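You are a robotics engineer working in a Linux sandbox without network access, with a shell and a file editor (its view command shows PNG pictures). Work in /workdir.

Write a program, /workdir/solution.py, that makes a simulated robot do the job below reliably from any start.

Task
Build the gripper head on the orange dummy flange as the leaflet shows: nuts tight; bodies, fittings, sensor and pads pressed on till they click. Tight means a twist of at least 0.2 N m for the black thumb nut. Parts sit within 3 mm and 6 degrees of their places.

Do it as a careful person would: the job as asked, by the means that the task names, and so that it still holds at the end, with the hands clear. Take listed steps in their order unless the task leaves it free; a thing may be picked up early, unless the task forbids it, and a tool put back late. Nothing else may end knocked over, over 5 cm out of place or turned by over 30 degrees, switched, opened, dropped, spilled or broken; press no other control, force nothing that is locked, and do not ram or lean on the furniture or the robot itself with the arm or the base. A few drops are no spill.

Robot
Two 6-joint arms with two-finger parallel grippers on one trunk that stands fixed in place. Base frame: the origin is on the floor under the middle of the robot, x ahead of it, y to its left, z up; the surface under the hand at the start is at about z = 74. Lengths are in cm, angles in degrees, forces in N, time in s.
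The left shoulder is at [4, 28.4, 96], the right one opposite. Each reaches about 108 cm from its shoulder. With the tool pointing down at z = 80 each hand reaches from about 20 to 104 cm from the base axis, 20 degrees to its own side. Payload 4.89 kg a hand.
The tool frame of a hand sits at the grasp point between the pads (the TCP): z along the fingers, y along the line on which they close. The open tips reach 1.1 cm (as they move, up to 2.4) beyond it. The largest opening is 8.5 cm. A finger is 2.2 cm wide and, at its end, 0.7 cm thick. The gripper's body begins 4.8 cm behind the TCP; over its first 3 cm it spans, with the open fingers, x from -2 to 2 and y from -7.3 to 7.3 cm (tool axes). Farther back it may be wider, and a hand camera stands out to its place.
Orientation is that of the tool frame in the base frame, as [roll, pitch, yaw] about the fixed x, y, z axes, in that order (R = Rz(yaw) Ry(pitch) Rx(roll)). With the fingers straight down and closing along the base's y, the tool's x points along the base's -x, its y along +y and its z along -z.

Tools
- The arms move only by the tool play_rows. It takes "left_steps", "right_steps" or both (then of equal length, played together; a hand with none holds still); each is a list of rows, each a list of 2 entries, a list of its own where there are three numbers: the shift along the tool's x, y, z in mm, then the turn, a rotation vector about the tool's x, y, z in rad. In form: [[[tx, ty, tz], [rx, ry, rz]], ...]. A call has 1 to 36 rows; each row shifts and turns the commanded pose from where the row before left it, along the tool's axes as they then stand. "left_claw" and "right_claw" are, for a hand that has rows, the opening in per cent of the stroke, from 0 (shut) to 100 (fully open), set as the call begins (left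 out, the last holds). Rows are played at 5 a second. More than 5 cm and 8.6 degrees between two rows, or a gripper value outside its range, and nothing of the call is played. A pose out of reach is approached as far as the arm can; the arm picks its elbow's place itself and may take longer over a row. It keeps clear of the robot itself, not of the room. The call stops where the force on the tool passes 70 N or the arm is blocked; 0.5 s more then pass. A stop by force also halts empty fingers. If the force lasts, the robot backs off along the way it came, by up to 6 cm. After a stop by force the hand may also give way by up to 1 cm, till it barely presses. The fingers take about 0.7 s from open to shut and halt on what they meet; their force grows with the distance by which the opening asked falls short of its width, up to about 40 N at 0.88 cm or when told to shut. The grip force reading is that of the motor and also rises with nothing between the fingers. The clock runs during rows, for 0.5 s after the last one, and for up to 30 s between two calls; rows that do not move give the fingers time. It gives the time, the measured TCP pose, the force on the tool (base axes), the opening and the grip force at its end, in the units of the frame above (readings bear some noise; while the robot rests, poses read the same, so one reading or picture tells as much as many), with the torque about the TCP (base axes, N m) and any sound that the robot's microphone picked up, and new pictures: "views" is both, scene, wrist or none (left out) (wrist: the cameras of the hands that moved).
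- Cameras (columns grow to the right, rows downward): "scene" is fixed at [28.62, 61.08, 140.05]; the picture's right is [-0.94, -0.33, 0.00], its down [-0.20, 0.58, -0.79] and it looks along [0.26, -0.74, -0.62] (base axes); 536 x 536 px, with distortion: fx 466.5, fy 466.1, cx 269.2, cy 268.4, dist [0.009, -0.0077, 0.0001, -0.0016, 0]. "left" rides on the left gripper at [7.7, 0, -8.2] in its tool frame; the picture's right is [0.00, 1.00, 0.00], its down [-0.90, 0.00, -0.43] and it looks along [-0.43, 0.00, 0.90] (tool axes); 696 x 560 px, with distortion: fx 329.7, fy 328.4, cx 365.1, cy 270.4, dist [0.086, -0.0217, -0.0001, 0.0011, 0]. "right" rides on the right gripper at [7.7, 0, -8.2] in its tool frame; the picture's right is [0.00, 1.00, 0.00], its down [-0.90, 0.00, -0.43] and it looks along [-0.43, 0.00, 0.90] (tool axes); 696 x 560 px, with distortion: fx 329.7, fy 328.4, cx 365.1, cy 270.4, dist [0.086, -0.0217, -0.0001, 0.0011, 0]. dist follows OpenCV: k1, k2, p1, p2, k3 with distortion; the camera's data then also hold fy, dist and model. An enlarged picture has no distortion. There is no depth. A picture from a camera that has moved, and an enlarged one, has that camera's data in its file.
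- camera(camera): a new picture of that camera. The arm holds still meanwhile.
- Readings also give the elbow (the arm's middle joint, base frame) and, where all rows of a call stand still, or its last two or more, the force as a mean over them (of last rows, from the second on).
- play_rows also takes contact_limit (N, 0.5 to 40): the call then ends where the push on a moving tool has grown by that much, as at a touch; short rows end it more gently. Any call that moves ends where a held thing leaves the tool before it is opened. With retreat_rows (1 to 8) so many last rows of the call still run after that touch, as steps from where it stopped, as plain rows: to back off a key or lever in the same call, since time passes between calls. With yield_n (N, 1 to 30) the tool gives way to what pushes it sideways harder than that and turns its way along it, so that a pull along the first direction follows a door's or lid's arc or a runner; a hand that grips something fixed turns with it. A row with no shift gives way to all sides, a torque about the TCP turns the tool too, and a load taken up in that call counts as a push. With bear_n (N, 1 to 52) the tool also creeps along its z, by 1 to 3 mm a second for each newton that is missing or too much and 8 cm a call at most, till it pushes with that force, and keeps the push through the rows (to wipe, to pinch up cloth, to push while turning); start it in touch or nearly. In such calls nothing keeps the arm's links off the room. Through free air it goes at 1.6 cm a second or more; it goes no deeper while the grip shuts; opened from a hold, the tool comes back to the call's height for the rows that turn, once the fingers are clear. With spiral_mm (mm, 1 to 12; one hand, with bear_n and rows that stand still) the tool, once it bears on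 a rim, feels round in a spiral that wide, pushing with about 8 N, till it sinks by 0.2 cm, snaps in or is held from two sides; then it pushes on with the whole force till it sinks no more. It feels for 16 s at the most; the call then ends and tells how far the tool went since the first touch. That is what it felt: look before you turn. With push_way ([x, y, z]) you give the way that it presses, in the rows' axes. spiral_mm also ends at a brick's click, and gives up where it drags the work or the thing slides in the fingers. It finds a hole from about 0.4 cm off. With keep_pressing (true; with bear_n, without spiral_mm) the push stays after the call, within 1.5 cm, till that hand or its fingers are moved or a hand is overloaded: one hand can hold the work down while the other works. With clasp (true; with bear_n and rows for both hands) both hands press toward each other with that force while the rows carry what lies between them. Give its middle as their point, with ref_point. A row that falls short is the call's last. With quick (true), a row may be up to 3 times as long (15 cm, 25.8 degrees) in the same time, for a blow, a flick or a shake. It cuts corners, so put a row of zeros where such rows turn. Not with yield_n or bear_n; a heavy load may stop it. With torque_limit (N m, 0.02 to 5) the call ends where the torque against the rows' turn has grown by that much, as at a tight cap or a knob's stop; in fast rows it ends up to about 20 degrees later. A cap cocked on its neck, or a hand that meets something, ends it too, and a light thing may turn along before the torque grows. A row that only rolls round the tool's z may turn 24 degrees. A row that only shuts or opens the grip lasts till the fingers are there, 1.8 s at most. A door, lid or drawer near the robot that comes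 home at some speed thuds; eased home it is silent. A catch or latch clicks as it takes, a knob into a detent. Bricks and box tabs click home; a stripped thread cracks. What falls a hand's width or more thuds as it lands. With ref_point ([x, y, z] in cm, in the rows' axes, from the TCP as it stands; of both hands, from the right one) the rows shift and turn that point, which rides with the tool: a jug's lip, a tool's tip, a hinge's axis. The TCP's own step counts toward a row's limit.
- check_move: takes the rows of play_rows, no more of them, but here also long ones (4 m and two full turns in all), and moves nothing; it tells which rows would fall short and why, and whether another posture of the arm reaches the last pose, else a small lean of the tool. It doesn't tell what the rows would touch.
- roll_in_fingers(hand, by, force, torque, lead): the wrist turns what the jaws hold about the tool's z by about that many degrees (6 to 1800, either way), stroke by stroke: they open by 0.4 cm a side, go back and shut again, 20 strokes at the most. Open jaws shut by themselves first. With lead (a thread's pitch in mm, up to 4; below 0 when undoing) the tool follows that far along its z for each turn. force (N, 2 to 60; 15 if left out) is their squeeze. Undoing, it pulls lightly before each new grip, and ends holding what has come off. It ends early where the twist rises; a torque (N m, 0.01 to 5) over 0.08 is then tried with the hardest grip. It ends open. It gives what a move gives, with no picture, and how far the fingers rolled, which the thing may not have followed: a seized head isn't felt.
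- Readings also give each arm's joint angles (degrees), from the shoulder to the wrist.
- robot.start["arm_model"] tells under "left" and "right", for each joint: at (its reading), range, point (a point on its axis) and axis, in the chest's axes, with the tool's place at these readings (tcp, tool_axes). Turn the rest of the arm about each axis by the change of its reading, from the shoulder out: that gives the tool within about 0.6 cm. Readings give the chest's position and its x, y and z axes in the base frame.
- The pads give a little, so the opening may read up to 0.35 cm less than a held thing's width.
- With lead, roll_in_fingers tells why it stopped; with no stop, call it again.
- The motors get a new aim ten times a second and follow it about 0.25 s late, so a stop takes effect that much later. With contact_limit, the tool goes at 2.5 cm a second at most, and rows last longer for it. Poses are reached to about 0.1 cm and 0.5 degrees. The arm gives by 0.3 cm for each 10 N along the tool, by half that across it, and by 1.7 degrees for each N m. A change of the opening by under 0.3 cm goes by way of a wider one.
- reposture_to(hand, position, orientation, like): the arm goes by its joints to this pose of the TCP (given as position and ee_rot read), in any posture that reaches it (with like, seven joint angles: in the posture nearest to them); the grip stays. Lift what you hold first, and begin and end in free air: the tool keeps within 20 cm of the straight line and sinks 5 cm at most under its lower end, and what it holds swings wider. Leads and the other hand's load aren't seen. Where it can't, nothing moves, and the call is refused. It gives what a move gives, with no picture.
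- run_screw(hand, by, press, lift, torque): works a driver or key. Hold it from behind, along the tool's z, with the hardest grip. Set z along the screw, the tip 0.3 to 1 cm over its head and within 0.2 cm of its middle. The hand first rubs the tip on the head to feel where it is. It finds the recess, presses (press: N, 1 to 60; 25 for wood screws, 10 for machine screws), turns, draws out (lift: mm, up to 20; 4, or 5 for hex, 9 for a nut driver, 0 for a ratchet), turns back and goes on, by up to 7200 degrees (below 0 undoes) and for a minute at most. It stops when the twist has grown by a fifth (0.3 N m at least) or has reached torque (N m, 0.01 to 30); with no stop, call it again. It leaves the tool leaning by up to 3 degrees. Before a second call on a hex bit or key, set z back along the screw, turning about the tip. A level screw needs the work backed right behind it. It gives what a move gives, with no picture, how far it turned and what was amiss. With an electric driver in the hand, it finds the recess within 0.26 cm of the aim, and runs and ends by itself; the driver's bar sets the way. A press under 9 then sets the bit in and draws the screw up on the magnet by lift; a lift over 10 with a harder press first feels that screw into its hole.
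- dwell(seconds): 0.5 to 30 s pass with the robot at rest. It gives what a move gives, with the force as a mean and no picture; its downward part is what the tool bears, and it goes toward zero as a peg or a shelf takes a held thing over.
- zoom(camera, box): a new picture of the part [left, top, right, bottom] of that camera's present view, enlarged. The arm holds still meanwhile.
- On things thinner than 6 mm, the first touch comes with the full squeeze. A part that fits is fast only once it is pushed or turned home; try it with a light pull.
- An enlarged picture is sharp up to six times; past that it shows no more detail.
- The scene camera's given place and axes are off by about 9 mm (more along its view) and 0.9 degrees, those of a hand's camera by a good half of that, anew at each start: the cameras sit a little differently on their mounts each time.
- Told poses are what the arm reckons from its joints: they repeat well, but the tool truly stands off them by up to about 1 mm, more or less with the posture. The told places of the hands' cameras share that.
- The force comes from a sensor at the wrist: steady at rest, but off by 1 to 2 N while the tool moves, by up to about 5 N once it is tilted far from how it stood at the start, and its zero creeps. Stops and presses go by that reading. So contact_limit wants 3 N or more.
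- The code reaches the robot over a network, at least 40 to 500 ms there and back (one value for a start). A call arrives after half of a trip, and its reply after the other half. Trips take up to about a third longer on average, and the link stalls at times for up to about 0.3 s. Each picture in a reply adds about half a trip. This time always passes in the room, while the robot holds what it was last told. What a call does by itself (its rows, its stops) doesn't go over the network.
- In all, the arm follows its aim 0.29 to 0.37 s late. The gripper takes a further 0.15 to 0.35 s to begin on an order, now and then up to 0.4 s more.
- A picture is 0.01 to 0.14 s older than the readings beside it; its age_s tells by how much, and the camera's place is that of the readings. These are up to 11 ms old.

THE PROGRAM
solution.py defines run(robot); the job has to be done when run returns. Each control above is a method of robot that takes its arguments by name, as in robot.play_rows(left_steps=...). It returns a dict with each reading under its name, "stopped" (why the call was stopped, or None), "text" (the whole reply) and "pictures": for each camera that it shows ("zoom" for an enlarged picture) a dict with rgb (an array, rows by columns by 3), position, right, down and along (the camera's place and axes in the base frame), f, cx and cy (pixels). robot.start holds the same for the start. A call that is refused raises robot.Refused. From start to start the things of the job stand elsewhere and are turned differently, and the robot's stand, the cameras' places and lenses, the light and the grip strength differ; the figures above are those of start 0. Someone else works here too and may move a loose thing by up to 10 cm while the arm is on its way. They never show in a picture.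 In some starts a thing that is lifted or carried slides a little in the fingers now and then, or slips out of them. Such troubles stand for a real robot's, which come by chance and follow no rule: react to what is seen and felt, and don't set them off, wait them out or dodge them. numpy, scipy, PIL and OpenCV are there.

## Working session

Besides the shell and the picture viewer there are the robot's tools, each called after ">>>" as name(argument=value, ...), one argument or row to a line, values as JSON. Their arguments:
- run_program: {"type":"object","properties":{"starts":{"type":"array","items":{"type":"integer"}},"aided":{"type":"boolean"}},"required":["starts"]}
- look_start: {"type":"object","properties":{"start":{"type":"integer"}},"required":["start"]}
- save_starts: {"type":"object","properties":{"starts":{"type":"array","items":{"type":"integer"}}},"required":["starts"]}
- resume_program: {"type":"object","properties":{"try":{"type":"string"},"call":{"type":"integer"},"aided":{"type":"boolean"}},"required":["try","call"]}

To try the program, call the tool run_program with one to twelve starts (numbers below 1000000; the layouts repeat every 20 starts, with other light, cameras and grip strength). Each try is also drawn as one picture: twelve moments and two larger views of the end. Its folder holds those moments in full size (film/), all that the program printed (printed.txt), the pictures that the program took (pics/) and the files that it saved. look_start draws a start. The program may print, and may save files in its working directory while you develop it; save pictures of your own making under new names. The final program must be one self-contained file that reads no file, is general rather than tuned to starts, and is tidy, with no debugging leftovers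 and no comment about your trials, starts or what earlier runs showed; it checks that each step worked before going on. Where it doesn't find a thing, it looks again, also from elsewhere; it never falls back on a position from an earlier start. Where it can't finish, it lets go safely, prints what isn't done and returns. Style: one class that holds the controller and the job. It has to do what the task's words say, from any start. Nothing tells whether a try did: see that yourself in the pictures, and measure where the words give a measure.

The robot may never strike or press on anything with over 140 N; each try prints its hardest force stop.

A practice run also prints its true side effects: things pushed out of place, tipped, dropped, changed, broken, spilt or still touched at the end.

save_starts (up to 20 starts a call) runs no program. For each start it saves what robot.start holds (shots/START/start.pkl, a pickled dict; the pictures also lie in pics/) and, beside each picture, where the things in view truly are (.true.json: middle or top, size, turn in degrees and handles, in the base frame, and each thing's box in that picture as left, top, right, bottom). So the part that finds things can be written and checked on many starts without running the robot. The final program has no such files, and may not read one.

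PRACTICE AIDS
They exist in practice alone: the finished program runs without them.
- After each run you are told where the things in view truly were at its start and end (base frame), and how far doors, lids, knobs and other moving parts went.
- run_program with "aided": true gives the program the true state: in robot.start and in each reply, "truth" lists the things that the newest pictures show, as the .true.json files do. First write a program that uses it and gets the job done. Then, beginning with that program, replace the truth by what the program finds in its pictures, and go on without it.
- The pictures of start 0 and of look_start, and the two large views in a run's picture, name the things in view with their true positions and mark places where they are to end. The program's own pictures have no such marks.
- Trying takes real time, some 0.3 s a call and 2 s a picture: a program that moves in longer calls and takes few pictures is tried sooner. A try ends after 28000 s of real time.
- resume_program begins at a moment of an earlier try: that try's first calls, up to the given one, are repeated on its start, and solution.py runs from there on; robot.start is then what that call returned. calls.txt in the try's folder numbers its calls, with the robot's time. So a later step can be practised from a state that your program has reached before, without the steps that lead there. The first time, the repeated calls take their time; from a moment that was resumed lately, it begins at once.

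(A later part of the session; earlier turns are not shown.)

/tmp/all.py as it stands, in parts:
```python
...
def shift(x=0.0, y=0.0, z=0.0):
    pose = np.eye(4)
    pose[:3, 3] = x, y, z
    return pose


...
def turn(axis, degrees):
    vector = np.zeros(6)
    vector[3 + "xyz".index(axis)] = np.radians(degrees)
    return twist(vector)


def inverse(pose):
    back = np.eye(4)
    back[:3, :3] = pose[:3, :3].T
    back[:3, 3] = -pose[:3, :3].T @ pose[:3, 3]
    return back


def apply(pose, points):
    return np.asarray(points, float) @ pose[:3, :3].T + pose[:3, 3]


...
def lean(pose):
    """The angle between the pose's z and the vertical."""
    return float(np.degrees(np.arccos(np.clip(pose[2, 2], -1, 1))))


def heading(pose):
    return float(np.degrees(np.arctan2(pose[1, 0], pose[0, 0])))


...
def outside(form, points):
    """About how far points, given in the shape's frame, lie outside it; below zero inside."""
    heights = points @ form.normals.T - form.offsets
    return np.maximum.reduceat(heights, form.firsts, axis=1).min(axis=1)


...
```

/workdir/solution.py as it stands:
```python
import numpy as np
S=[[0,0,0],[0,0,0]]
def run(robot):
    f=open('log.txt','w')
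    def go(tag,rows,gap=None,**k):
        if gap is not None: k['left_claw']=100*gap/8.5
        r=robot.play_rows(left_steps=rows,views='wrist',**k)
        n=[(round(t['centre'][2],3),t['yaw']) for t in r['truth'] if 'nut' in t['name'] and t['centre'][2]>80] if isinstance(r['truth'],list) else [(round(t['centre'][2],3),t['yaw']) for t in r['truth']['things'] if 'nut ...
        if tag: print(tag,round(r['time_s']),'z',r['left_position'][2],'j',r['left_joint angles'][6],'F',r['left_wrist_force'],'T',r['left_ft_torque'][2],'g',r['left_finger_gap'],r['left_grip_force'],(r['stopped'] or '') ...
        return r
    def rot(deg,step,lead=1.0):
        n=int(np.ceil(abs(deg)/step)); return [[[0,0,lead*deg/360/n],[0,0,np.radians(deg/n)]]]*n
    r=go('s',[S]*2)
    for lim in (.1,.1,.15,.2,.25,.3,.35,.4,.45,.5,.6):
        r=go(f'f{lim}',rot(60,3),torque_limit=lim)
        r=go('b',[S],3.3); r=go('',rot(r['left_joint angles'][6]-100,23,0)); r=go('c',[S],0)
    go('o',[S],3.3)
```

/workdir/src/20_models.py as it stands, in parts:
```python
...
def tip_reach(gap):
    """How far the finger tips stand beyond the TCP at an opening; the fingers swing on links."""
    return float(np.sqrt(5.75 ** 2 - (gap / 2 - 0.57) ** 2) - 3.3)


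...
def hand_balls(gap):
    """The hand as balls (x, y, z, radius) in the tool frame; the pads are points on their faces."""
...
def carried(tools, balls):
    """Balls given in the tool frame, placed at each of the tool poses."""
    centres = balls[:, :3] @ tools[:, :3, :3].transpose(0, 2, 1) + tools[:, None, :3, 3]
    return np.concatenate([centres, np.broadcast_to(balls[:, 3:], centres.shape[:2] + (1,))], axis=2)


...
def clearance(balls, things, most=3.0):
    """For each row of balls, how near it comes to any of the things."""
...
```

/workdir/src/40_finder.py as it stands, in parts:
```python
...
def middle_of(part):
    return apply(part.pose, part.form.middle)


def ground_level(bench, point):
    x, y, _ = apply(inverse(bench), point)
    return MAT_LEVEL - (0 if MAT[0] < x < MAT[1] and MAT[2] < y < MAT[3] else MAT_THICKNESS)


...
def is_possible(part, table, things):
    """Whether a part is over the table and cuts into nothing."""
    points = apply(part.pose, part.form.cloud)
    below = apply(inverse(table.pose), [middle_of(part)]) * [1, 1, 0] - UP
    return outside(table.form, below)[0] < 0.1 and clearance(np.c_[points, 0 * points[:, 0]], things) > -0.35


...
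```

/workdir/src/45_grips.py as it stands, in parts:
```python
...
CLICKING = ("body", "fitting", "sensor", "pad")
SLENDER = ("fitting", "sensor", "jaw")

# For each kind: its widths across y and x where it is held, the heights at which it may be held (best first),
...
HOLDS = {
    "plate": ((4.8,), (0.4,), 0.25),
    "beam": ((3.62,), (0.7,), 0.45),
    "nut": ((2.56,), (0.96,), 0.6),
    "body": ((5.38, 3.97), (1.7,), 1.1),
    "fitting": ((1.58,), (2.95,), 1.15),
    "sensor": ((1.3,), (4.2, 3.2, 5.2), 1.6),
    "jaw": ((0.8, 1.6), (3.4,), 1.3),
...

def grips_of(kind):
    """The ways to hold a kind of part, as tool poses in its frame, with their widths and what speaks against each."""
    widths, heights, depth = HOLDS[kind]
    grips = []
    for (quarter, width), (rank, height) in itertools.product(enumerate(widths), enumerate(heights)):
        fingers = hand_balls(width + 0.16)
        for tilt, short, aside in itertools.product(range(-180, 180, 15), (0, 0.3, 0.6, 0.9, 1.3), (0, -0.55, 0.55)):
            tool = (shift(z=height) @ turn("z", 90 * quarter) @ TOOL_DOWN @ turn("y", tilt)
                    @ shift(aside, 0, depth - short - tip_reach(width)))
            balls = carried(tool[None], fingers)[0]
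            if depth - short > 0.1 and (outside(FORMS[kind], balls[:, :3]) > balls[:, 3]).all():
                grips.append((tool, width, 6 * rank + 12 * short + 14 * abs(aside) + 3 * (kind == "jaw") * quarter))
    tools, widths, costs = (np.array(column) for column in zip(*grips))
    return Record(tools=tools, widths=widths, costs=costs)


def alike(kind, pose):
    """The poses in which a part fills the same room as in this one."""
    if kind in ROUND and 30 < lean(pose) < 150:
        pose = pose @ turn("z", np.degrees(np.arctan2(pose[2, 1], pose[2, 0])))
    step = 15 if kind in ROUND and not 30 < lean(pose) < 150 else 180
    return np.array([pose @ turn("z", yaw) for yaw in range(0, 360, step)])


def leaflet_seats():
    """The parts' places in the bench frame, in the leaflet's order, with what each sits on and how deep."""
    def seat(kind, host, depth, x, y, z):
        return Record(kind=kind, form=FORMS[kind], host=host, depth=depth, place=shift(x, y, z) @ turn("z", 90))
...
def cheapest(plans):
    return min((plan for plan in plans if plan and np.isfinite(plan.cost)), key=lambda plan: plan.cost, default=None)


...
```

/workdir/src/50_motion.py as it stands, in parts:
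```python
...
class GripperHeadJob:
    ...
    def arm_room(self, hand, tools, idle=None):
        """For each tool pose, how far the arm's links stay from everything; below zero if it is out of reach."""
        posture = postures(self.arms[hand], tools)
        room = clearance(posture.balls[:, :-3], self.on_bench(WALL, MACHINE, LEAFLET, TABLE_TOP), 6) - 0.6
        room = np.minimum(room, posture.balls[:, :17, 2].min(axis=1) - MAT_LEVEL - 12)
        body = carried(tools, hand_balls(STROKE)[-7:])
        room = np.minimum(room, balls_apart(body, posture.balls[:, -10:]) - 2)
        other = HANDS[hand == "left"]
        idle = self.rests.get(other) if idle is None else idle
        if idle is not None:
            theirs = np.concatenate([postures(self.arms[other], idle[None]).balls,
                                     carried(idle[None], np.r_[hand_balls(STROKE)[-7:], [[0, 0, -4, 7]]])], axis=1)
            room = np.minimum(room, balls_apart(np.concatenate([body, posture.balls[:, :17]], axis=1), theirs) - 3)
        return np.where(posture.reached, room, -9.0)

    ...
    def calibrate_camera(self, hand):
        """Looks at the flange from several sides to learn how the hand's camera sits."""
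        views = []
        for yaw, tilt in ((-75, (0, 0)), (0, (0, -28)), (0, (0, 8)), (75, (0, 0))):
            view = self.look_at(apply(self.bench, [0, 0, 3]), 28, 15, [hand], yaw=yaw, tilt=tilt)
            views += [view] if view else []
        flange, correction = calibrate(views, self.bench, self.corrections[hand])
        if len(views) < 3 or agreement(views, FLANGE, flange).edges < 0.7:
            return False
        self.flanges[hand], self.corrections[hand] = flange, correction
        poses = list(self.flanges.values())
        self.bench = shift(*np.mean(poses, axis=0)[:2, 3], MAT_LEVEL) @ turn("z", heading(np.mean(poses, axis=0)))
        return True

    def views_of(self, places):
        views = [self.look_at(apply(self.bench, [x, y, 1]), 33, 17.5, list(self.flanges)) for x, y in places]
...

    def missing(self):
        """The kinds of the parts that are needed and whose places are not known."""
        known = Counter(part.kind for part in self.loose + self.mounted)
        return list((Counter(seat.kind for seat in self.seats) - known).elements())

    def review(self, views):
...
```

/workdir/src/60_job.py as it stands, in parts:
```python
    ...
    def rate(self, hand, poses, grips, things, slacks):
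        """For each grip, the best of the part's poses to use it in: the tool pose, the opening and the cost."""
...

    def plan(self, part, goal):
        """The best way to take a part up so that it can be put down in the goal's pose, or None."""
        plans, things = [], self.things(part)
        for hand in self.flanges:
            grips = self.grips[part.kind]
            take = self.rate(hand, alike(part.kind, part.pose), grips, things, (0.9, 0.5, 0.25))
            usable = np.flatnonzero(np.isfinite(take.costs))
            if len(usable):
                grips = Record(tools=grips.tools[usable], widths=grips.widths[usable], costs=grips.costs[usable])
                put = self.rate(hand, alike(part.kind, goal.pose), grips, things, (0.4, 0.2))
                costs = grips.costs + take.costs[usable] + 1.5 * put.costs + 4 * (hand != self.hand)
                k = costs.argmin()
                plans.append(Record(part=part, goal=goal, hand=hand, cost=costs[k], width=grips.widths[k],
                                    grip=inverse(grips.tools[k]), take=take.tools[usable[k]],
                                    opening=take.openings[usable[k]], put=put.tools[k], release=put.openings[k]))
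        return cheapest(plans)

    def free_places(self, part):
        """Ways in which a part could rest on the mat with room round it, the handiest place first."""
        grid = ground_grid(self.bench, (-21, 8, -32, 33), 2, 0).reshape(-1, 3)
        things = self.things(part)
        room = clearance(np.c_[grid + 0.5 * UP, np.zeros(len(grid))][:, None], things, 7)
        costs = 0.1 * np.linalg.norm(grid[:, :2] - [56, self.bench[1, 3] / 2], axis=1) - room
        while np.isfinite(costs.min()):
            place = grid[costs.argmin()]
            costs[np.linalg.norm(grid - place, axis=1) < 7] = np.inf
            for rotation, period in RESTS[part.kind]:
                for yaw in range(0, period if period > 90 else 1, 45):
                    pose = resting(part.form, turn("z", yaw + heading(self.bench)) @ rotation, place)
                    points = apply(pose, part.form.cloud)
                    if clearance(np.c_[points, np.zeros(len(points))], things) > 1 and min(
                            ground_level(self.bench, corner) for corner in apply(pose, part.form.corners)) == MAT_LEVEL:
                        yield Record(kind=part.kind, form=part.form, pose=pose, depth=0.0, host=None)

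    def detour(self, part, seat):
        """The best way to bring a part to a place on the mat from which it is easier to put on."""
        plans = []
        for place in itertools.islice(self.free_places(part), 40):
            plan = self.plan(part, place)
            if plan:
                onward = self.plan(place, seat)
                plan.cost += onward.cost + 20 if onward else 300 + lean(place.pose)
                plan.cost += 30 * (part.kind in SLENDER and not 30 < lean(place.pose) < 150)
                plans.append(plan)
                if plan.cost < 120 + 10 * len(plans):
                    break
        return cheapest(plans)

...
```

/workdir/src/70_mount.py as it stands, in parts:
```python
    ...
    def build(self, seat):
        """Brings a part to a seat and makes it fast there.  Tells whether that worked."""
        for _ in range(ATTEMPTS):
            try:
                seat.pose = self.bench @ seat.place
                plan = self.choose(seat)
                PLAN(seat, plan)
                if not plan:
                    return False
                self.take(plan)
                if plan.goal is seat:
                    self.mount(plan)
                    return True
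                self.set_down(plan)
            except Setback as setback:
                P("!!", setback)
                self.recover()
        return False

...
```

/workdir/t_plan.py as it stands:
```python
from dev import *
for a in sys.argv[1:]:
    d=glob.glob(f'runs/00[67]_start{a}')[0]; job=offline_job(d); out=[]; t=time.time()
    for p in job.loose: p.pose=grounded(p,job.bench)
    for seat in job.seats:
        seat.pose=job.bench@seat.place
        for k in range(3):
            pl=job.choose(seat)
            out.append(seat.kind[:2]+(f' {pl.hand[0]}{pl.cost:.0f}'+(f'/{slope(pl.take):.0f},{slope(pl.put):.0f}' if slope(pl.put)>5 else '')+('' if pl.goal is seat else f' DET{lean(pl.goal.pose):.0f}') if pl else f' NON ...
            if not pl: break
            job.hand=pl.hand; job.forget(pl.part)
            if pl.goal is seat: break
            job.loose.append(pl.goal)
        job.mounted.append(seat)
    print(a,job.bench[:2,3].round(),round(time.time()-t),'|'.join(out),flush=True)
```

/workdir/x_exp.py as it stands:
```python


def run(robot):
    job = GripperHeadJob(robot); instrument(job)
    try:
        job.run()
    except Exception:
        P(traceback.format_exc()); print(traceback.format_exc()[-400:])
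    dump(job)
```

```bash
cd /workdir; cat > ed.py <<'E'
def sub(f,a,b):
    s=open(f).read(); assert s.count(a)==1,(f,a,s.count(a)); open(f,'w').write(s.replace(a,b))
def between(f,a,b,new):
    """replace from a up to (not including) b"""
    s=open(f).read(); i=s.index(a); j=s.index(b,i+1) if b else len(s); open(f,'w').write(s[:i]+new+s[j:])
E
python - <<'E'
from ed import *
f='src/45_grips.py'
sub(f,'(4.2, 3.2, 5.2)','(4.2, 5.2, 3.2, 2.1)')
between(f,'def grips_of','def alike','''def grips_of(kind):
    """The ways to hold a kind of part, as tool poses in its frame, with their widths and what speaks against each.

    A part that lies in a tight place may also be held end to end."""
    form, (widths, heights, depth) = FORMS[kind], HOLDS[kind]
    holds = [(shift(z=height) @ turn("z", 90 * quarter), width, 6 * rank + 3 * (kind == "jaw") * quarter)
             for quarter, width in enumerate(widths) for rank, height in enumerate(heights)]
    holds.append((shift(*form.middle) @ turn("x", 90), 2 * form.middle[2], 25))
    grips = []
    for frame, width, cost in holds:
        fingers = hand_balls(width + 0.16)
        for tilt, short, aside in itertools.product(range(-180, 180, 15), (0, 0.3, 0.6, 0.9, 1.15, 1.4),
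                                                    (0, -0.55, 0.55, -0.85, 0.85)):
            if depth - short > 0.1:
                tool = frame @ TOOL_DOWN @ turn("y", tilt) @ shift(aside, 0, depth - short - tip_reach(width))
                balls = carried(tool[None], fingers)[0]
                if (outside(form, balls[:, :3]) > balls[:, 3]).all():
                    grips.append((tool, width, cost + 12 * short + 26 * aside ** 2))
    tools, widths, costs = (np.array(column) for column in zip(*grips))
    return Record(tools=tools, widths=widths, costs=costs)


def some_of(grips, chosen):
    return Record(tools=grips.tools[chosen], widths=grips.widths[chosen], costs=grips.costs[chosen])


''')
sub('src/50_motion.py','MAT_LEVEL - 12)','MAT_LEVEL - 7)')
f='src/60_job.py'
between(f,'    def plan(self','    def free_places','''    def plan_with(self, hand, grips, part, goal):
        things = self.things(part)
        take = self.rate(hand, alike(part.kind, part.pose), grips, things, (0.9, 0.5, 0.25))
        usable = np.flatnonzero(np.isfinite(take.costs))
        if not len(usable):
            return None
        grips = some_of(grips, usable)
        put = self.rate(hand, alike(part.kind, goal.pose), grips, things, (0.4, 0.2))
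        costs = grips.costs + take.costs[usable] + 1.5 * put.costs + 4 * (hand != self.hand)
        k = costs.argmin()
        return Record(part=part, goal=goal, hand=hand, cost=costs[k], width=grips.widths[k], grip=inverse(grips.tools[k]),
                      take=take.tools[usable[k]], opening=take.openings[usable[k]], put=put.tools[k], release=put.openings[k])

    def plan(self, part, goal):
        """The best way to take a part up so that it can be put down in the goal's pose, or None."""
        grips = self.grips[part.kind]
        best = cheapest(self.plan_with(hand, some_of(grips, grips.costs < 11), part, goal) for hand in self.flanges)
        if best and best.cost < 25:
            return best
        return cheapest(self.plan_with(hand, grips, part, goal) for hand in self.flanges)

''')
between(f,'    def detour(self',None,'''    def detour(self, part):
        """The best way to bring a part to a place on the mat from which it is easier to put on."""
        seat = next(seat for seat in self.open_seats() if seat.kind == part.kind)
        plans = []
        for place in itertools.islice(self.free_places(part), 36):
            plan = self.plan(part, place)
            if plan:
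                onward = self.plan(place, seat)
                plan.cost += onward.cost if onward else 300 + lean(place.pose)
                plans.append(plan)
                if cheapest(plans).cost < 60 + 10 * len(plans):
                    break
        return cheapest(plans)

    def choose(self, seat):
        """What to do next for a seat: take a part straight there, or first to a better place, or clear its way."""
        parts = [part for part in self.loose if part.kind == seat.kind]
        parts = [part for part in parts if middle_of(part)[2] > MAT_LEVEL + DISC_TOP] or parts
        plan = cheapest(self.plan(part, seat) for part in parts) or cheapest(self.detour(part) for part in parts)
        nearness = [(clearance(points_of(other), parts, 9), other) for other in self.loose if other.kind != seat.kind]
        for apart, other in sorted(nearness, key=lambda entry: entry[0]):
            if not plan and apart < 6:
                plan = self.detour(other)
        return plan
''')
sub(f,'''                    points = apply(pose, part.form.cloud)
                    if clearance(np.c_[points, np.zeros(len(points))], things) > 1 and min(
                            ground_level(self.bench, corner) for corner in apply(pose, part.form.corners)) == MAT_LEVEL:
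                        yield Record(kind=part.kind, form=part.form, pose=pose, depth=0.0, host=None)''','''                    goal = Record(kind=part.kind, form=part.form, pose=pose, depth=0.0, host=None)
                    if clearance(points_of(goal), things) > 1:
                        yield goal''')
sub('src/40_finder.py','def ground_level','''def points_of(part):
    """Points all over a part, as balls of no size."""
    return np.c_[apply(part.pose, part.form.cloud), np.zeros(len(part.form.cloud))]


def ground_level''')
sub('src/40_finder.py','''    points = apply(part.pose, part.form.cloud)
    below''','    below')
sub('src/40_finder.py','clearance(np.c_[points, 0 * points[:, 0]], things)','clearance(points_of(part), things)')
sub('src/50_motion.py','''    def missing(self):
        """The kinds of the parts that are needed and whose places are not known."""
        known = Counter(part.kind for part in self.loose + self.mounted)
        return list((Counter(seat.kind for seat in self.seats) - known).elements())
''','''    def open_seats(self):
        return [seat for seat in self.seats if not any(seat is other for other in self.mounted)]

    def missing(self):
        """The kinds of the parts that are needed and whose places are not known."""
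        needed, known = (Counter(part.kind for part in parts) for parts in (self.open_seats(), self.loose))
        return list((needed - known).elements())
''')
sub('src/50_motion.py','''turn("z", heading(np.mean(poses, axis=0)))
''','''turn("z", heading(np.mean(poses, axis=0)))
        for seat in self.open_seats():
            seat.pose = self.bench @ seat.place
''')
sub('src/70_mount.py','''                seat.pose = self.bench @ seat.place
''','')
sub('src/45_grips.py','\nSLENDER = ("fitting", "sensor", "jaw")','')
sub('t_plan.py','''    for seat in job.seats:
        seat.pose=job.bench@seat.place
''','''    for seat in job.seats: seat.pose=job.bench@seat.place
    for seat in job.seats:
''')
sub('t_plan.py','out.append(seat.kind[:2]+','out.append((pl.part if pl else seat).kind[:2]+')
E
export OMP_NUM_THREADS=1; (python t_plan.py 30 31 & python t_plan.py 33 22; wait)
```

```text
33 [ 67. -12.] 23 pl l6|be l2|nu l0|nu l4|bo r4|bo r0|fi r1|se r22/15,15 DET0|fi r70/31,60|se r4|ja r7|ja r7|ja r12|ja r41/30,30|pa r10|pa r12|pa r25|pa r51/30,30
30 [ 77. -12.] 28 pl r7|be r4|nu r0|nu l4|bo r4|bo r2|fi r1|fi r21/15,15|se r129/16,17 DET92|se r67/61,30|ja r7|ja r7|ja r6|ja r8|pa r10|pa r11|pa r12|pa r86/15,15
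22 [ 47. -12.] 16 pl r6|be r2|nu r0|nu r0|bo r0|bo r3|fi r1|fi l19/15,15|se l4|ja r11|ja r9|ja r13|ja r29/15,15|pa r17|pa r23|pa r50/30,30|pa r55/15,15
31 [ 87. -12.] 12 pl r40/15,15|be r4|nu r0|nu l20/15,15|bo r6|bo l20/15,15|fi r5|fi r32/30,30|se r4|ja r7|ja r29/15,15|ja r67/30,30|ja NONE|pa r10|pa r11|pa r43/15,15|pa r49/15,15
```

```bash
cd /workdir; cat > mk.sh <<'E'
cat src/*.py x_log.py x_exp.py > solution.py; python -m pyflakes solution.py 2>/dev/null; python -c "import ast;ast.parse(open('solution.py').read())"
E
sh mk.sh
```

```text
(no output)
```

>>> run_program(
  starts=[20,22,30,31,33,26],
  aided=true,
)

```text
start 20: the program ran to its end; ended at 1726 s after 990 calls; force stops 1, the hardest at 71 N; side effects: none; picture: runs/012_start20/film.png
truly, at the start (base frame, cm): brown adapter plate middle [62.3, 13.3, 74.6], turned -90.0 degrees; gripper beam middle [43.6, -7.2, 75.3], turned 70.0 degrees; steel jaw middle [49.9, -42.2, 76.5], turned -103.0 degrees; steel jaw middle [42.7, -31.4, 76.5], turned -115.0 degrees; steel jaw middle [54.8, -18.3, 76.5], turned -74.0 degrees; steel jaw middle [47.7, -30.4, 76.5], turned 169.0 degrees; black thumb nut middle [39.7, 19.2, 74.9], turned 64.0 degrees; black gripper body middle [49.6, 17.4, 75.7], turned -6.0 degrees; blue air fitting middle [84.5, -43.5, 75.9], turned -142.0 degrees; orange finger pad middle [69.3, -9.0, 75.3], turned 48.0 degrees; orange finger pad middle [52.1, -24.6, 75.3], turned 15.0 degrees; black thumb nut middle [55.1, 3.6, 74.9], turned 54.0 degrees; black gripper body middle [77.7, 14.6, 75.5], turned -171.0 degrees; blue air fitting middle [77.5, -40.2, 75.9], turned 85.0 degrees; orange finger pad middle [46.8, -49.3, 75.3], turned 66.0 degrees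; orange finger pad middle [70.7, -40.4, 75.3], turned 41.0 degrees
truly, at the end (base frame, cm): brown adapter plate middle [61.9, -12.1, 79.2], turned -90.0 degrees; gripper beam middle [61.9, -12.0, 80.7], turned 90.0 degrees; steel jaw middle [42.7, -31.4, 76.5], turned -115.0 degrees; steel jaw middle [54.8, -18.3, 76.5], turned -74.0 degrees; steel jaw middle [47.7, -30.4, 76.5], turned 169.0 degrees; black thumb nut middle [45.1, -6.1, 74.9], turned -77.0 degrees; black gripper body middle [49.6, 17.4, 75.7], turned -6.0 degrees; blue air fitting middle [84.5, -43.5, 75.9], turned -142.0 degrees; orange finger pad middle [69.3, -9.0, 75.3], turned 48.0 degrees; orange finger pad middle [52.1, -24.6, 75.3], turned 15.0 degrees; black thumb nut middle [62.0, -14.8, 82.3], turned 91.0 degrees; black gripper body middle [77.7, 14.6, 75.5], turned -171.0 degrees; blue air fitting middle [77.5, -40.2, 75.9], turned 85.0 degrees; yellow sensor middle [53.4, -8.0, 77.3], turned -105.0 degrees; leaflet middle [82.8, -13.8, 87.3], turned -90.0 degrees; grey tester middle [70.0, 43.5, 93.0], turned -90.0 degrees
205 nut the nut does not get tight
330 nut the part does not go in
457 nut the part does not go in
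519 nut the part slipped out of the fingers
639 nut the part does not go in
763 nut the part does not go in
889 nut the part does not go in
failed at nut

start 22: the program ran to its end; ended at 2259 s after 1372 calls; force stops 0; side effects: none; picture: runs/012_start22/film.png
truly, at the start (base frame, cm): brown adapter plate middle [68.2, 10.2, 74.4], turned 169.0 degrees; gripper beam middle [27.1, -5.8, 75.3], turned -94.0 degrees; steel jaw middle [35.1, -21.5, 76.5], turned 171.0 degrees; steel jaw middle [55.2, -43.7, 76.5], turned 17.0 degrees; steel jaw middle [42.3, -50.7, 76.5], turned -87.0 degrees; steel jaw middle [54.7, -32.7, 76.5], turned 44.0 degrees; black thumb nut middle [40.5, -13.2, 74.9], turned 46.0 degrees; black gripper body middle [58.2, 12.1, 75.7], turned -132.0 degrees; blue air fitting middle [26.3, -30.7, 76.1], turned -147.0 degrees; orange finger pad middle [53.8, -50.4, 75.3], turned 47.0 degrees; orange finger pad middle [32.9, -25.8, 75.3], turned -83.0 degrees; black thumb nut middle [54.8, -7.2, 74.9], turned -127.0 degrees; black gripper body middle [35.3, 2.2, 75.7], turned -45.0 degrees; blue air fitting middle [33.2, -11.6, 76.1], turned -171.0 degrees; orange finger pad middle [29.6, -36.4, 75.3], turned 161.0 degrees; orange finger pad middle [38.0, -27.4, 75.3], turned -13.0 degrees
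truly, at the end (base frame, cm): brown adapter plate middle [47.0, -11.9, 79.2], turned -91.0 degrees; gripper beam middle [47.0, -11.9, 80.7], turned -91.0 degrees; steel jaw middle [35.1, -21.5, 76.5], turned 171.0 degrees; steel jaw middle [55.2, -43.7, 76.5], turned 17.0 degrees; steel jaw middle [42.3, -50.7, 76.5], turned -87.0 degrees; steel jaw middle [54.7, -32.7, 76.5], turned 44.0 degrees; black thumb nut middle [47.0, -14.8, 82.3], turned 96.0 degrees; black gripper body middle [58.2, 12.1, 75.7], turned -132.0 degrees; blue air fitting middle [26.3, -30.7, 76.1], turned -147.0 degrees; orange finger pad middle [53.8, -50.4, 75.3], turned 47.0 degrees; orange finger pad middle [32.9, -25.8, 75.3], turned -83.0 degrees; black thumb nut middle [46.0, 12.1, 74.9], turned -122.0 degrees; black gripper body middle [35.3, 2.2, 75.7], turned -45.0 degrees; blue air fitting middle [33.2, -11.6, 76.1], turned -171.0 degrees; orange finger pad middle [29.6, -36.4, 75.3], turned 161.0 degrees; orange finger pad middle [38.0, -27.4, 75.3], turned -13.0 degrees
199 nut the nut does not get tight
323 nut the part does not go in
447 nut the part does not go in
571 nut the part does not go in
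695 nut the part does not go in
820 nut the part does not go in
944 nut the part does not go in
1069 nut the part does not go in
1193 nut the part does not go in
1317 nut the part does not go in
failed at nut

start 30: the program ran to its end; ended at 2386 s after 1376 calls; force stops 12, the hardest at 72 N; side effects: none; picture: runs/012_start30/film.png
truly, at the start (base frame, cm): brown adapter plate middle [69.0, 9.3, 74.6], turned 91.0 degrees; gripper beam middle [54.1, -38.8, 75.3], turned -83.0 degrees; steel jaw middle [63.1, -39.9, 76.5], turned -139.0 degrees; steel jaw middle [84.8, -9.8, 76.5], turned 128.0 degrees; steel jaw middle [84.5, -27.5, 76.5], turned 29.0 degrees; steel jaw middle [67.8, -23.3, 76.5], turned 79.0 degrees; black thumb nut middle [85.1, -3.5, 74.9], turned -51.0 degrees; black gripper body middle [61.9, -2.8, 75.7], turned -163.0 degrees; blue air fitting middle [69.1, -49.0, 76.1], turned -168.0 degrees; orange finger pad middle [65.4, -12.4, 75.3], turned 124.0 degrees; orange finger pad middle [83.7, -45.4, 75.3], turned 108.0 degrees; black thumb nut middle [86.1, 7.0, 74.9], turned 55.0 degrees; black gripper body middle [57.0, 19.6, 75.7], turned 147.0 degrees; blue air fitting middle [64.8, -30.3, 76.1], turned -31.0 degrees; orange finger pad middle [55.0, -11.7, 75.3], turned 15.0 degrees; orange finger pad middle [62.6, -34.3, 75.3], turned -19.0 degrees
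truly, at the end (base frame, cm): brown adapter plate middle [77.0, -12.0, 79.2], turned 89.0 degrees; gripper beam middle [77.0, -12.0, 80.7], turned 89.0 degrees; steel jaw middle [63.1, -39.9, 76.5], turned -139.0 degrees; steel jaw middle [84.8, -9.8, 76.5], turned 128.0 degrees; steel jaw middle [84.5, -27.5, 76.5], turned 29.0 degrees; steel jaw middle [67.8, -23.3, 76.5], turned 79.0 degrees; black thumb nut middle [77.0, -14.8, 82.2], turned -35.0 degrees; black gripper body middle [61.9, -2.8, 75.7], turned -163.0 degrees; blue air fitting middle [69.1, -49.0, 76.1], turned -168.0 degrees; orange finger pad middle [65.4, -12.4, 75.3], turned 124.0 degrees; orange finger pad middle [83.7, -45.4, 75.3], turned 108.0 degrees; black thumb nut middle [56.2, 5.8, 74.9], turned 75.0 degrees; black gripper body middle [57.0, 19.6, 75.7], turned 147.0 degrees; blue air fitting middle [64.8, -30.3, 76.1], turned -31.0 degrees; orange finger pad middle [55.0, -11.7, 75.3], turned 15.0 degrees; orange finger pad middle [62.6, -34.3, 75.3], turned -19.0 degrees
199 nut the nut does not get tight
326 nut the part does not go in
450 nut the part does not go in
574 nut the part does not go in
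698 nut the part does not go in
823 nut the part does not go in
947 nut the part does not go in
1071 nut the part does not go in
1197 nut the part does not go in
1321 nut the part does not go in
failed at nut

start 31: the program ran to its end; ended at 2338 s after 1391 calls; force stops 0; side effects: none; picture: runs/012_start31/film.png
truly, at the start (base frame, cm): brown adapter plate middle [72.3, 22.5, 74.6], turned -151.0 degrees; gripper beam middle [72.0, -11.4, 75.3], turned -90.0 degrees; steel jaw middle [92.0, -14.9, 76.5], turned -146.0 degrees; steel jaw middle [67.1, -28.7, 76.5], turned 172.0 degrees; steel jaw middle [69.1, -46.5, 76.5], turned -87.0 degrees; steel jaw middle [95.5, -25.0, 76.5], turned 79.0 degrees; black thumb nut middle [66.2, -12.8, 74.9], turned -1.0 degrees; black gripper body middle [78.2, 6.4, 75.7], turned 10.0 degrees; blue air fitting middle [79.2, -22.1, 76.1], turned -9.0 degrees; orange finger pad middle [73.2, -33.5, 75.3], turned -144.0 degrees; orange finger pad middle [85.4, -46.0, 75.3], turned -90.0 degrees; black thumb nut middle [94.4, 17.6, 74.9], turned -5.0 degrees; black gripper body middle [86.9, 10.3, 75.7], turned -142.0 degrees; blue air fitting middle [94.5, -51.1, 76.1], turned 6.0 degrees; orange finger pad middle [76.5, -26.3, 75.3], turned -106.0 degrees; orange finger pad middle [94.8, -34.4, 75.3], turned 145.0 degrees
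truly, at the end (base frame, cm): brown adapter plate middle [87.0, -12.0, 79.2], turned -90.0 degrees; gripper beam middle [87.1, -12.0, 80.7], turned -90.0 degrees; steel jaw middle [92.0, -14.9, 76.5], turned -146.0 degrees; steel jaw middle [67.1, -28.7, 76.5], turned 172.0 degrees; steel jaw middle [69.1, -46.5, 76.5], turned -87.0 degrees; steel jaw middle [95.5, -25.0, 76.5], turned 79.0 degrees; black thumb nut middle [87.0, -14.8, 82.2], turned 31.0 degrees; black gripper body middle [78.2, 6.4, 75.7], turned 10.0 degrees; blue air fitting middle [79.2, -22.1, 76.1], turned -9.0 degrees; orange finger pad middle [73.2, -33.5, 75.3], turned -144.0 degrees; orange finger pad middle [85.4, -46.0, 75.3], turned -90.0 degrees; black thumb nut middle [66.0, -5.9, 74.9], turned -60.0 degrees; black gripper body middle [86.9, 10.3, 75.7], turned -142.0 degrees; blue air fitting middle [94.5, -51.1, 76.1], turned 6.0 degrees; orange finger pad middle [76.5, -26.3, 75.3], turned -106.0 degrees; orange finger pad middle [94.8, -34.4, 75.3], turned 145.0 degrees
199 nut the nut does not get tight
326 nut the part does not go in
453 nut the part does not go in
579 nut the part does not go in
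705 nut the part does not go in
831 nut the part does not go in
957 nut the part does not go in
1083 nut the part does not go in
1209 nut the part does not go in
1335 nut the part does not go in
failed at nut

start 33: the program ran to its end; ended at 1014 s after 463 calls; force stops 0; side effects: none; picture: runs/012_start33/film.png
truly, at the start (base frame, cm): brown adapter plate middle [49.2, 27.1, 74.6], turned -18.0 degrees; gripper beam middle [53.6, -10.8, 75.3], turned -90.0 degrees; steel jaw middle [66.4, -32.3, 76.5], turned -136.0 degrees; steel jaw middle [59.4, -5.5, 76.5], turned -67.0 degrees; steel jaw middle [48.0, -26.1, 76.5], turned 102.0 degrees; steel jaw middle [64.2, -49.7, 76.5], turned 44.0 degrees; black thumb nut middle [65.8, 16.0, 74.9], turned 164.0 degrees; black gripper body middle [46.8, -5.3, 75.7], turned -73.0 degrees; blue air fitting middle [49.4, -39.0, 76.1], turned 5.0 degrees; orange finger pad middle [55.2, -50.7, 75.3], turned -41.0 degrees; orange finger pad middle [54.2, -35.1, 75.3], turned 162.0 degrees; black thumb nut middle [72.9, -7.8, 74.9], turned -20.0 degrees; black gripper body middle [54.7, 15.2, 75.7], turned -31.0 degrees; blue air fitting middle [56.6, -43.5, 75.0], turned -90.0 degrees; orange finger pad middle [61.1, -15.8, 75.3], turned 10.0 degrees; orange finger pad middle [45.7, -15.8, 75.3], turned 97.0 degrees
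truly, at the end (base frame, cm): brown adapter plate middle [67.0, -12.0, 79.2], turned -90.0 degrees; gripper beam middle [67.0, -12.0, 80.7], turned -90.0 degrees; steel jaw middle [68.7, 0.3, 84.9], turned -91.0 degrees; steel jaw middle [68.5, -24.2, 84.9], turned -90.0 degrees; steel jaw middle [65.3, -24.2, 84.9], turned 90.0 degrees; steel jaw middle [65.5, 0.3, 84.9], turned 90.0 degrees; black thumb nut middle [67.0, -14.8, 81.7], turned 128.0 degrees; black gripper body middle [66.9, -24.2, 82.5], turned -90.0 degrees; blue air fitting middle [66.9, -19.4, 81.9], turned 78.0 degrees; orange finger pad middle [65.5, 0.3, 86.5], turned -90.0 degrees; orange finger pad middle [65.3, -24.2, 86.5], turned 90.0 degrees; black thumb nut middle [67.0, -9.2, 81.7], turned -73.0 degrees; black gripper body middle [67.1, 0.2, 82.5], turned -91.0 degrees; blue air fitting middle [67.1, -4.6, 81.9], turned 142.0 degrees; orange finger pad middle [68.7, 0.3, 86.5], turned 89.0 degrees; orange finger pad middle [68.5, -24.2, 86.5], turned 90.0 degrees

start 26: the program ran to its end; ended at 603 s after 345 calls; force stops 0; side effects: none; picture: runs/012_start26/film.png
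truly, at the start (base frame, cm): brown adapter plate middle [70.5, 12.5, 74.6], turned 145.0 degrees; gripper beam middle [48.3, -15.7, 75.3], turned -90.0 degrees; steel jaw middle [43.4, -29.1, 76.5], turned -14.0 degrees; steel jaw middle [39.9, -35.0, 76.5], turned 179.0 degrees; steel jaw middle [69.7, -28.6, 76.5], turned 18.0 degrees; steel jaw middle [77.4, -44.9, 76.3], turned -105.0 degrees; black thumb nut middle [54.1, -10.6, 74.9], turned -41.0 degrees; black gripper body middle [46.9, 9.3, 75.7], turned 16.0 degrees; blue air fitting middle [54.3, -21.4, 76.1], turned 157.0 degrees; orange finger pad middle [44.0, -39.9, 75.3], turned -166.0 degrees; orange finger pad middle [48.3, -40.0, 75.3], turned 119.0 degrees; black thumb nut middle [60.0, 20.1, 74.9], turned -170.0 degrees; black gripper body middle [49.6, 20.3, 75.7], turned 152.0 degrees; blue air fitting middle [41.1, -16.7, 76.1], turned -153.0 degrees; orange finger pad middle [53.8, -26.2, 75.3], turned 50.0 degrees; orange finger pad middle [45.5, -44.6, 75.3], turned 46.0 degrees
truly, at the end (base frame, cm): brown adapter plate middle [62.1, -12.1, 79.2], turned -90.0 degrees; gripper beam middle [62.0, -12.0, 80.7], turned -90.0 degrees; steel jaw middle [43.4, -29.1, 76.5], turned -14.0 degrees; steel jaw middle [39.9, -35.0, 76.5], turned 179.0 degrees; steel jaw middle [69.7, -28.6, 76.5], turned 18.0 degrees; steel jaw middle [77.4, -44.9, 76.3], turned -105.0 degrees; black thumb nut middle [62.0, -14.8, 82.3], turned 1.0 degrees; black gripper body middle [46.9, 9.3, 75.7], turned 16.0 degrees; blue air fitting middle [54.3, -21.4, 76.1], turned 157.0 degrees; orange finger pad middle [44.0, -39.9, 75.3], turned -166.0 degrees; orange finger pad middle [48.3, -40.0, 75.3],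 turned 119.0 degrees; black thumb nut middle [62.1, -10.7, 81.7], turned 171.0 degrees; black gripper body middle [49.6, 20.3, 75.7], turned 152.0 degrees; blue air fitting middle [41.1, -16.7, 76.1], turned -153.0 degrees; orange finger pad middle [53.8, -26.2, 75.3], turned 50.0 degrees; orange finger pad middle [45.5, -44.6, 75.3], turned 46.0 degrees
170 nut the part does not sit in its place
292 nut the part does not go in
failed at nut
```

```bash
cd /workdir; awk '/== .* nut/{f=1} f' runs/012_start22/log.txt | head -62 | cut -c1-150; echo; awk '/== .* nut/{f=1} f' runs/012_start33/log.txt | head -90 | grep -E "torq|cont=4" | cut -c1-150
```

```text
== 75 nut right cost 0 w 2.56 slopes 0,0 from [40.4 -13.1 74.9]
76 170s r  step=15 claw=51.29 [40.5 -13.1 84.5] F[0.3 -0.8 0.4] g4.37  
    * take nut v30 d [-0.08 -0.00 0.02] r [-1.4 -1.6 2.5] e 0.73 x 0.80 c 1.00 L 12
78 172s r  step=1 [40.6 -13.2 84.5] F[0.3 -0.7 0.3] g4.37  
79 176s r  cont=5 step=15 [40.6 -13.2 77.0] F[0.4 -0.7 -0.2] g4.37  
80 178s r  step=1 claw=0.0 [40.6 -13.2 77.0] F[0.3 -0.7 -0.2] g2.59  
81 181s r  step=8 [40.4 -13.1 84.4] F[0.5 -0.7 -1.2] g2.59  
82 183s r  step=6 [46.9 -14.8 88.9] F[-0.3 -0.5 -0.3] g2.59  
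    * held nut v31 d [0.03 -0.02 0.00] r [0.0 0.3 0.0] e 0.82 x 0.77 c 1.00 L 12
    * host flange v31 d [-0.03 -0.01 -0.02] r [0.0 0.0 0.0] e 0.89 x 0.35 c 1.00 L 16
84 186s r  cont=6 step=6 [47.1 -14.8 85.8] F[0.0 -0.9 -0.3] g2.59  
    * held nut v32 d [0.00 -0.00 -0.00] r [0.0 0.0 -0.0] e 0.84 x 0.79 c 1.00 L 12
    * host flange v32 d [-0.03 -0.01 -0.02] r [-0.0 -0.0 0.0] e 0.94 x 0.47 c 1.00 L 15
86 188s r  step=1 off[0.08 -0.02 2.08] F[0.3 -1.0 -0.3] g2.59  
87 191s r  cont=4 step=17 off[0.09 -0.03 0.69] F[0.4 -0.3 0.7] g2.59 STOP row 14: the force on the tool changed by as much as was asked 
88 192s r  step=2 off[0.09 -0.03 0.69] F[0.4 -0.4 0.1] g2.59  
89 195s r  step=1 claw=39.53 off[0.09 -0.03 0.69] F[0.5 -0.4 0.2] g3.41  
90 196s r  cont=8 step=2 claw=40.71 off[-0.01 -0.01 0.11] F[0.2 -0.2 0.1] g3.41  
91 198s r  step=7 off[-0.03 -0.04 0.10] F[0.2 -1.3 -0.2] g3.41  
92 200s r  step=1 claw=24.71 off[-0.03 -0.04 0.11] F[0.5 -0.9 -0.5] g2.59  
93 204s r  torq=0.1 step=16 off[0.01 -0.04 0.01] F[0.2 -0.2 3.1] g2.59 T0.02  
94 206s r  step=1 claw=40.71 off[-0.00 -0.05 -0.09] F[-0.3 -0.5 0.1] g3.48  
95 207s r  cont=8 step=1 claw=40.71 off[-0.00 -0.06 0.01] F[0.2 -0.6 0.1] g3.48  
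96 208s r  step=1 off[-0.02 -0.06 0.02] F[-0.1 -0.4 -0.3] g3.48  
97 210s r  step=1 claw=24.71 off[-0.02 -0.07 0.03] F[0.0 -0.9 0.0] g2.57  
98 211s r  torq=0.1 step=16 off[-0.03 -0.07 0.03] F[0.6 2.7 -0.2] g2.57 T0.03  
99 213s r  step=1 claw=40.71 off[-0.03 -0.17 0.02] F[0.1 -0.7 -0.2] g3.48  
100 214s r  cont=8 step=1 claw=40.71 off[0.04 -0.10 0.02] F[-0.2 -0.9 -0.5] g3.48  
101 215s r  step=1 off[0.09 -0.18 0.04] F[-0.4 -0.6 -0.1] g3.48  
102 216s r  step=1 claw=24.71 off[0.04 -0.06 0.07] F[0.9 2.0 -0.4] g2.57  
103 218s r  torq=0.1 step=16 off[0.04 -0.07 0.07] F[-1.8 5.4 -0.4] g2.57 T0.02  
104 220s r  step=1 claw=40.71 off[0.04 -0.06 0.07] F[0.2 -1.2 -0.2] g3.48  
105 222s r  cont=8 step=1 claw=40.71 off[0.11 -0.30 0.05] F[0.2 -0.7 0.0] g3.48  
106 224s r  step=1 off[0.11 -0.30 0.05] F[0.3 -0.8 -0.1] g3.48  
107 225s r  step=1 claw=24.71 off[-0.05 -0.11 0.11] F[-2.9 5.8 2.3] g2.57  
108 227s r  torq=0.1 step=16 off[-0.05 -0.12 0.10] F[-5.1 9.3 2.2] g2.57 T0.03  
109 229s r  step=1 claw=40.71 off[-0.05 -0.11 0.11] F[0.0 -0.3 -0.4] g3.48  
110 231s r  cont=8 step=1 claw=40.71 off[0.16 -0.42 -0.04] F[0.1 -0.5 0.3] g3.48  
111 233s r  step=1 off[0.15 -0.42 -0.05] F[0.0 -0.5 0.2] g3.48  
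112 235s r  step=1 claw=24.71 off[0.01 -0.08 0.01] F[-4.2 8.3 2.0] g2.57  
113 236s r  torq=0.1 step=16 off[0.01 -0.09 0.01] F[-4.1 11.3 1.5] g2.57 T0.0  
114 239s r  step=1 claw=40.71 off[-0.00 -0.07 0.01] F[0.4 -0.9 -0.5] g3.48  
115 240s r  cont=8 step=1 claw=40.71 off[0.14 -0.48 0.02] F[0.1 0.0 0.0] g3.48  
116 241s r  step=1 off[0.17 -0.52 0.01] F[-2.0 2.3 0.3] g3.55  
117 243s r  step=1 claw=24.71 off[-0.01 -0.09 0.05] F[-7.7 15.5 2.0] g2.57  
118 245s r  torq=0.1 step=16 off[-0.01 -0.09 0.05] F[-7.8 15.2 1.9] g2.57 T0.0  
119 246s r  step=1 claw=40.71 off[-0.01 -0.07 0.06] F[0.1 -0.7 -0.5] g3.48  
120 248s r  cont=8 step=1 claw=40.71 off[0.18 -0.56 -0.02] F[-2.2 3.9 0.4] g3.60  
121 249s r  step=1 off[0.19 -0.59 -0.04] F[-2.0 6.7 -0.2] g3.65  
122 255s r  step=1 claw=24.71 off[-0.01 -0.11 0.04] F[-9.3 19.3 2.5] g2.57  
123 256s r  torq=0.1 step=16 off[-0.09 -0.20 0.01] F[-10.6 20.8 3.3] g2.59 T0.01  
124 258s r  step=1 claw=40.71 off[-0.12 -0.12 0.04] F[0.3 -0.6 0.0] g3.48  
125 260s r  cont=8 step=1 claw=40.71 off[0.20 -0.51 -0.03] F[-1.6 1.9 -0.4] g3.53 STOP row 1: the force on the tool changed by as much as was asked 
126 261s r  step=1 off[0.22 -0.54 -0.04] F[-2.7 3.6 -0.5] g3.55  
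127 267s r  step=1 claw=24.71 off[0.03 -0.11 0.03] F[-9.5 18.2 2.5] g2.57  
128 268s r  torq=0.1 step=16 off[0.03 -0.13 0.03] F[-9.6 19.0 2.6] g2.57 T0.0  
129 271s r  step=1 claw=40.71 off[-0.00 -0.06 0.02] F[0.0 -0.8 0.1] g3.43  
130 272s r  cont=8 step=1 claw=40.71 off[0.21 -0.59 0.02] F[-3.4 6.1 2.7] g3.65  
131 274s r  step=1 off[0.22 -0.59 0.02] F[-3.7 6.3 2.6] g3.65  
132 280s r  step=1 claw=24.71 off[-0.00 -0.16 0.10] F[-9.3 19.4 3.0] g2.59  
133 281s r  torq=0.1 step=16 off[0.01 -0.18 0.09] F[-7.9 21.9 2.3] g2.64 T-0.02  
134 283s r  step=1 claw=40.71 off[-0.05 -0.07 0.10] F[0.1 -0.9 -0.3] g3.43  

97 209s l  cont=4 step=17 off[-0.03 -0.03 0.71] F[-0.2 0.1 0.9] g2.60 STOP row 13: the force on the tool changed by as much as was asked 
103 223s l  torq=0.1 step=16 off[-0.10 0.00 -0.06] F[-4.5 1.7 2.3] g2.55 T0.04  
108 237s l  torq=0.1 step=16 off[-0.00 0.00 -0.15] F[-3.4 0.8 2.1] g2.53 T0.04  
113 250s l  torq=0.1 step=16 off[-0.09 0.00 -0.09] F[-6.2 1.8 2.6] g2.53 T0.03  
118 264s l  torq=0.1 step=16 off[-0.19 0.01 -0.18] F[-9.3 2.2 2.9] g2.53 T0.03  
123 277s l  torq=0.1 step=16 off[-0.10 -0.02 -0.13] F[-12.0 3.8 3.2] g2.48 T0.03  
128 291s l  torq=0.1 step=16 off[0.09 -0.04 -0.24] F[-7.8 1.3 1.2] g2.53 T0.03  
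133 305s l  torq=0.1 step=16 off[-0.07 0.01 0.01] F[-7.9 -0.2 2.5] g2.53 T-0.02  
138 315s l  torq=0.1 step=16 off[-0.07 -0.02 -0.18] F[2.8 1.6 0.1] g2.53 T-0.12 STOP row 6: the torque grew by the amount asked 
143 324s l  torq=0.24 step=34 off[0.02 0.00 0.03] F[-0.1 0.0 0.1] g2.53 T-0.15 STOP row 7: the torque grew by the amount asked 
148 339s l  torq=0.36 step=36 off[-0.07 -0.03 0.00] F[-4.0 0.2 0.1] g2.53 T0.23  
164 371s l  cont=4 step=17 off[-0.00 -0.07 0.70] F[-0.4 0.3 0.5] g2.55 STOP row 14: the force on the tool changed by as much as was asked 
```

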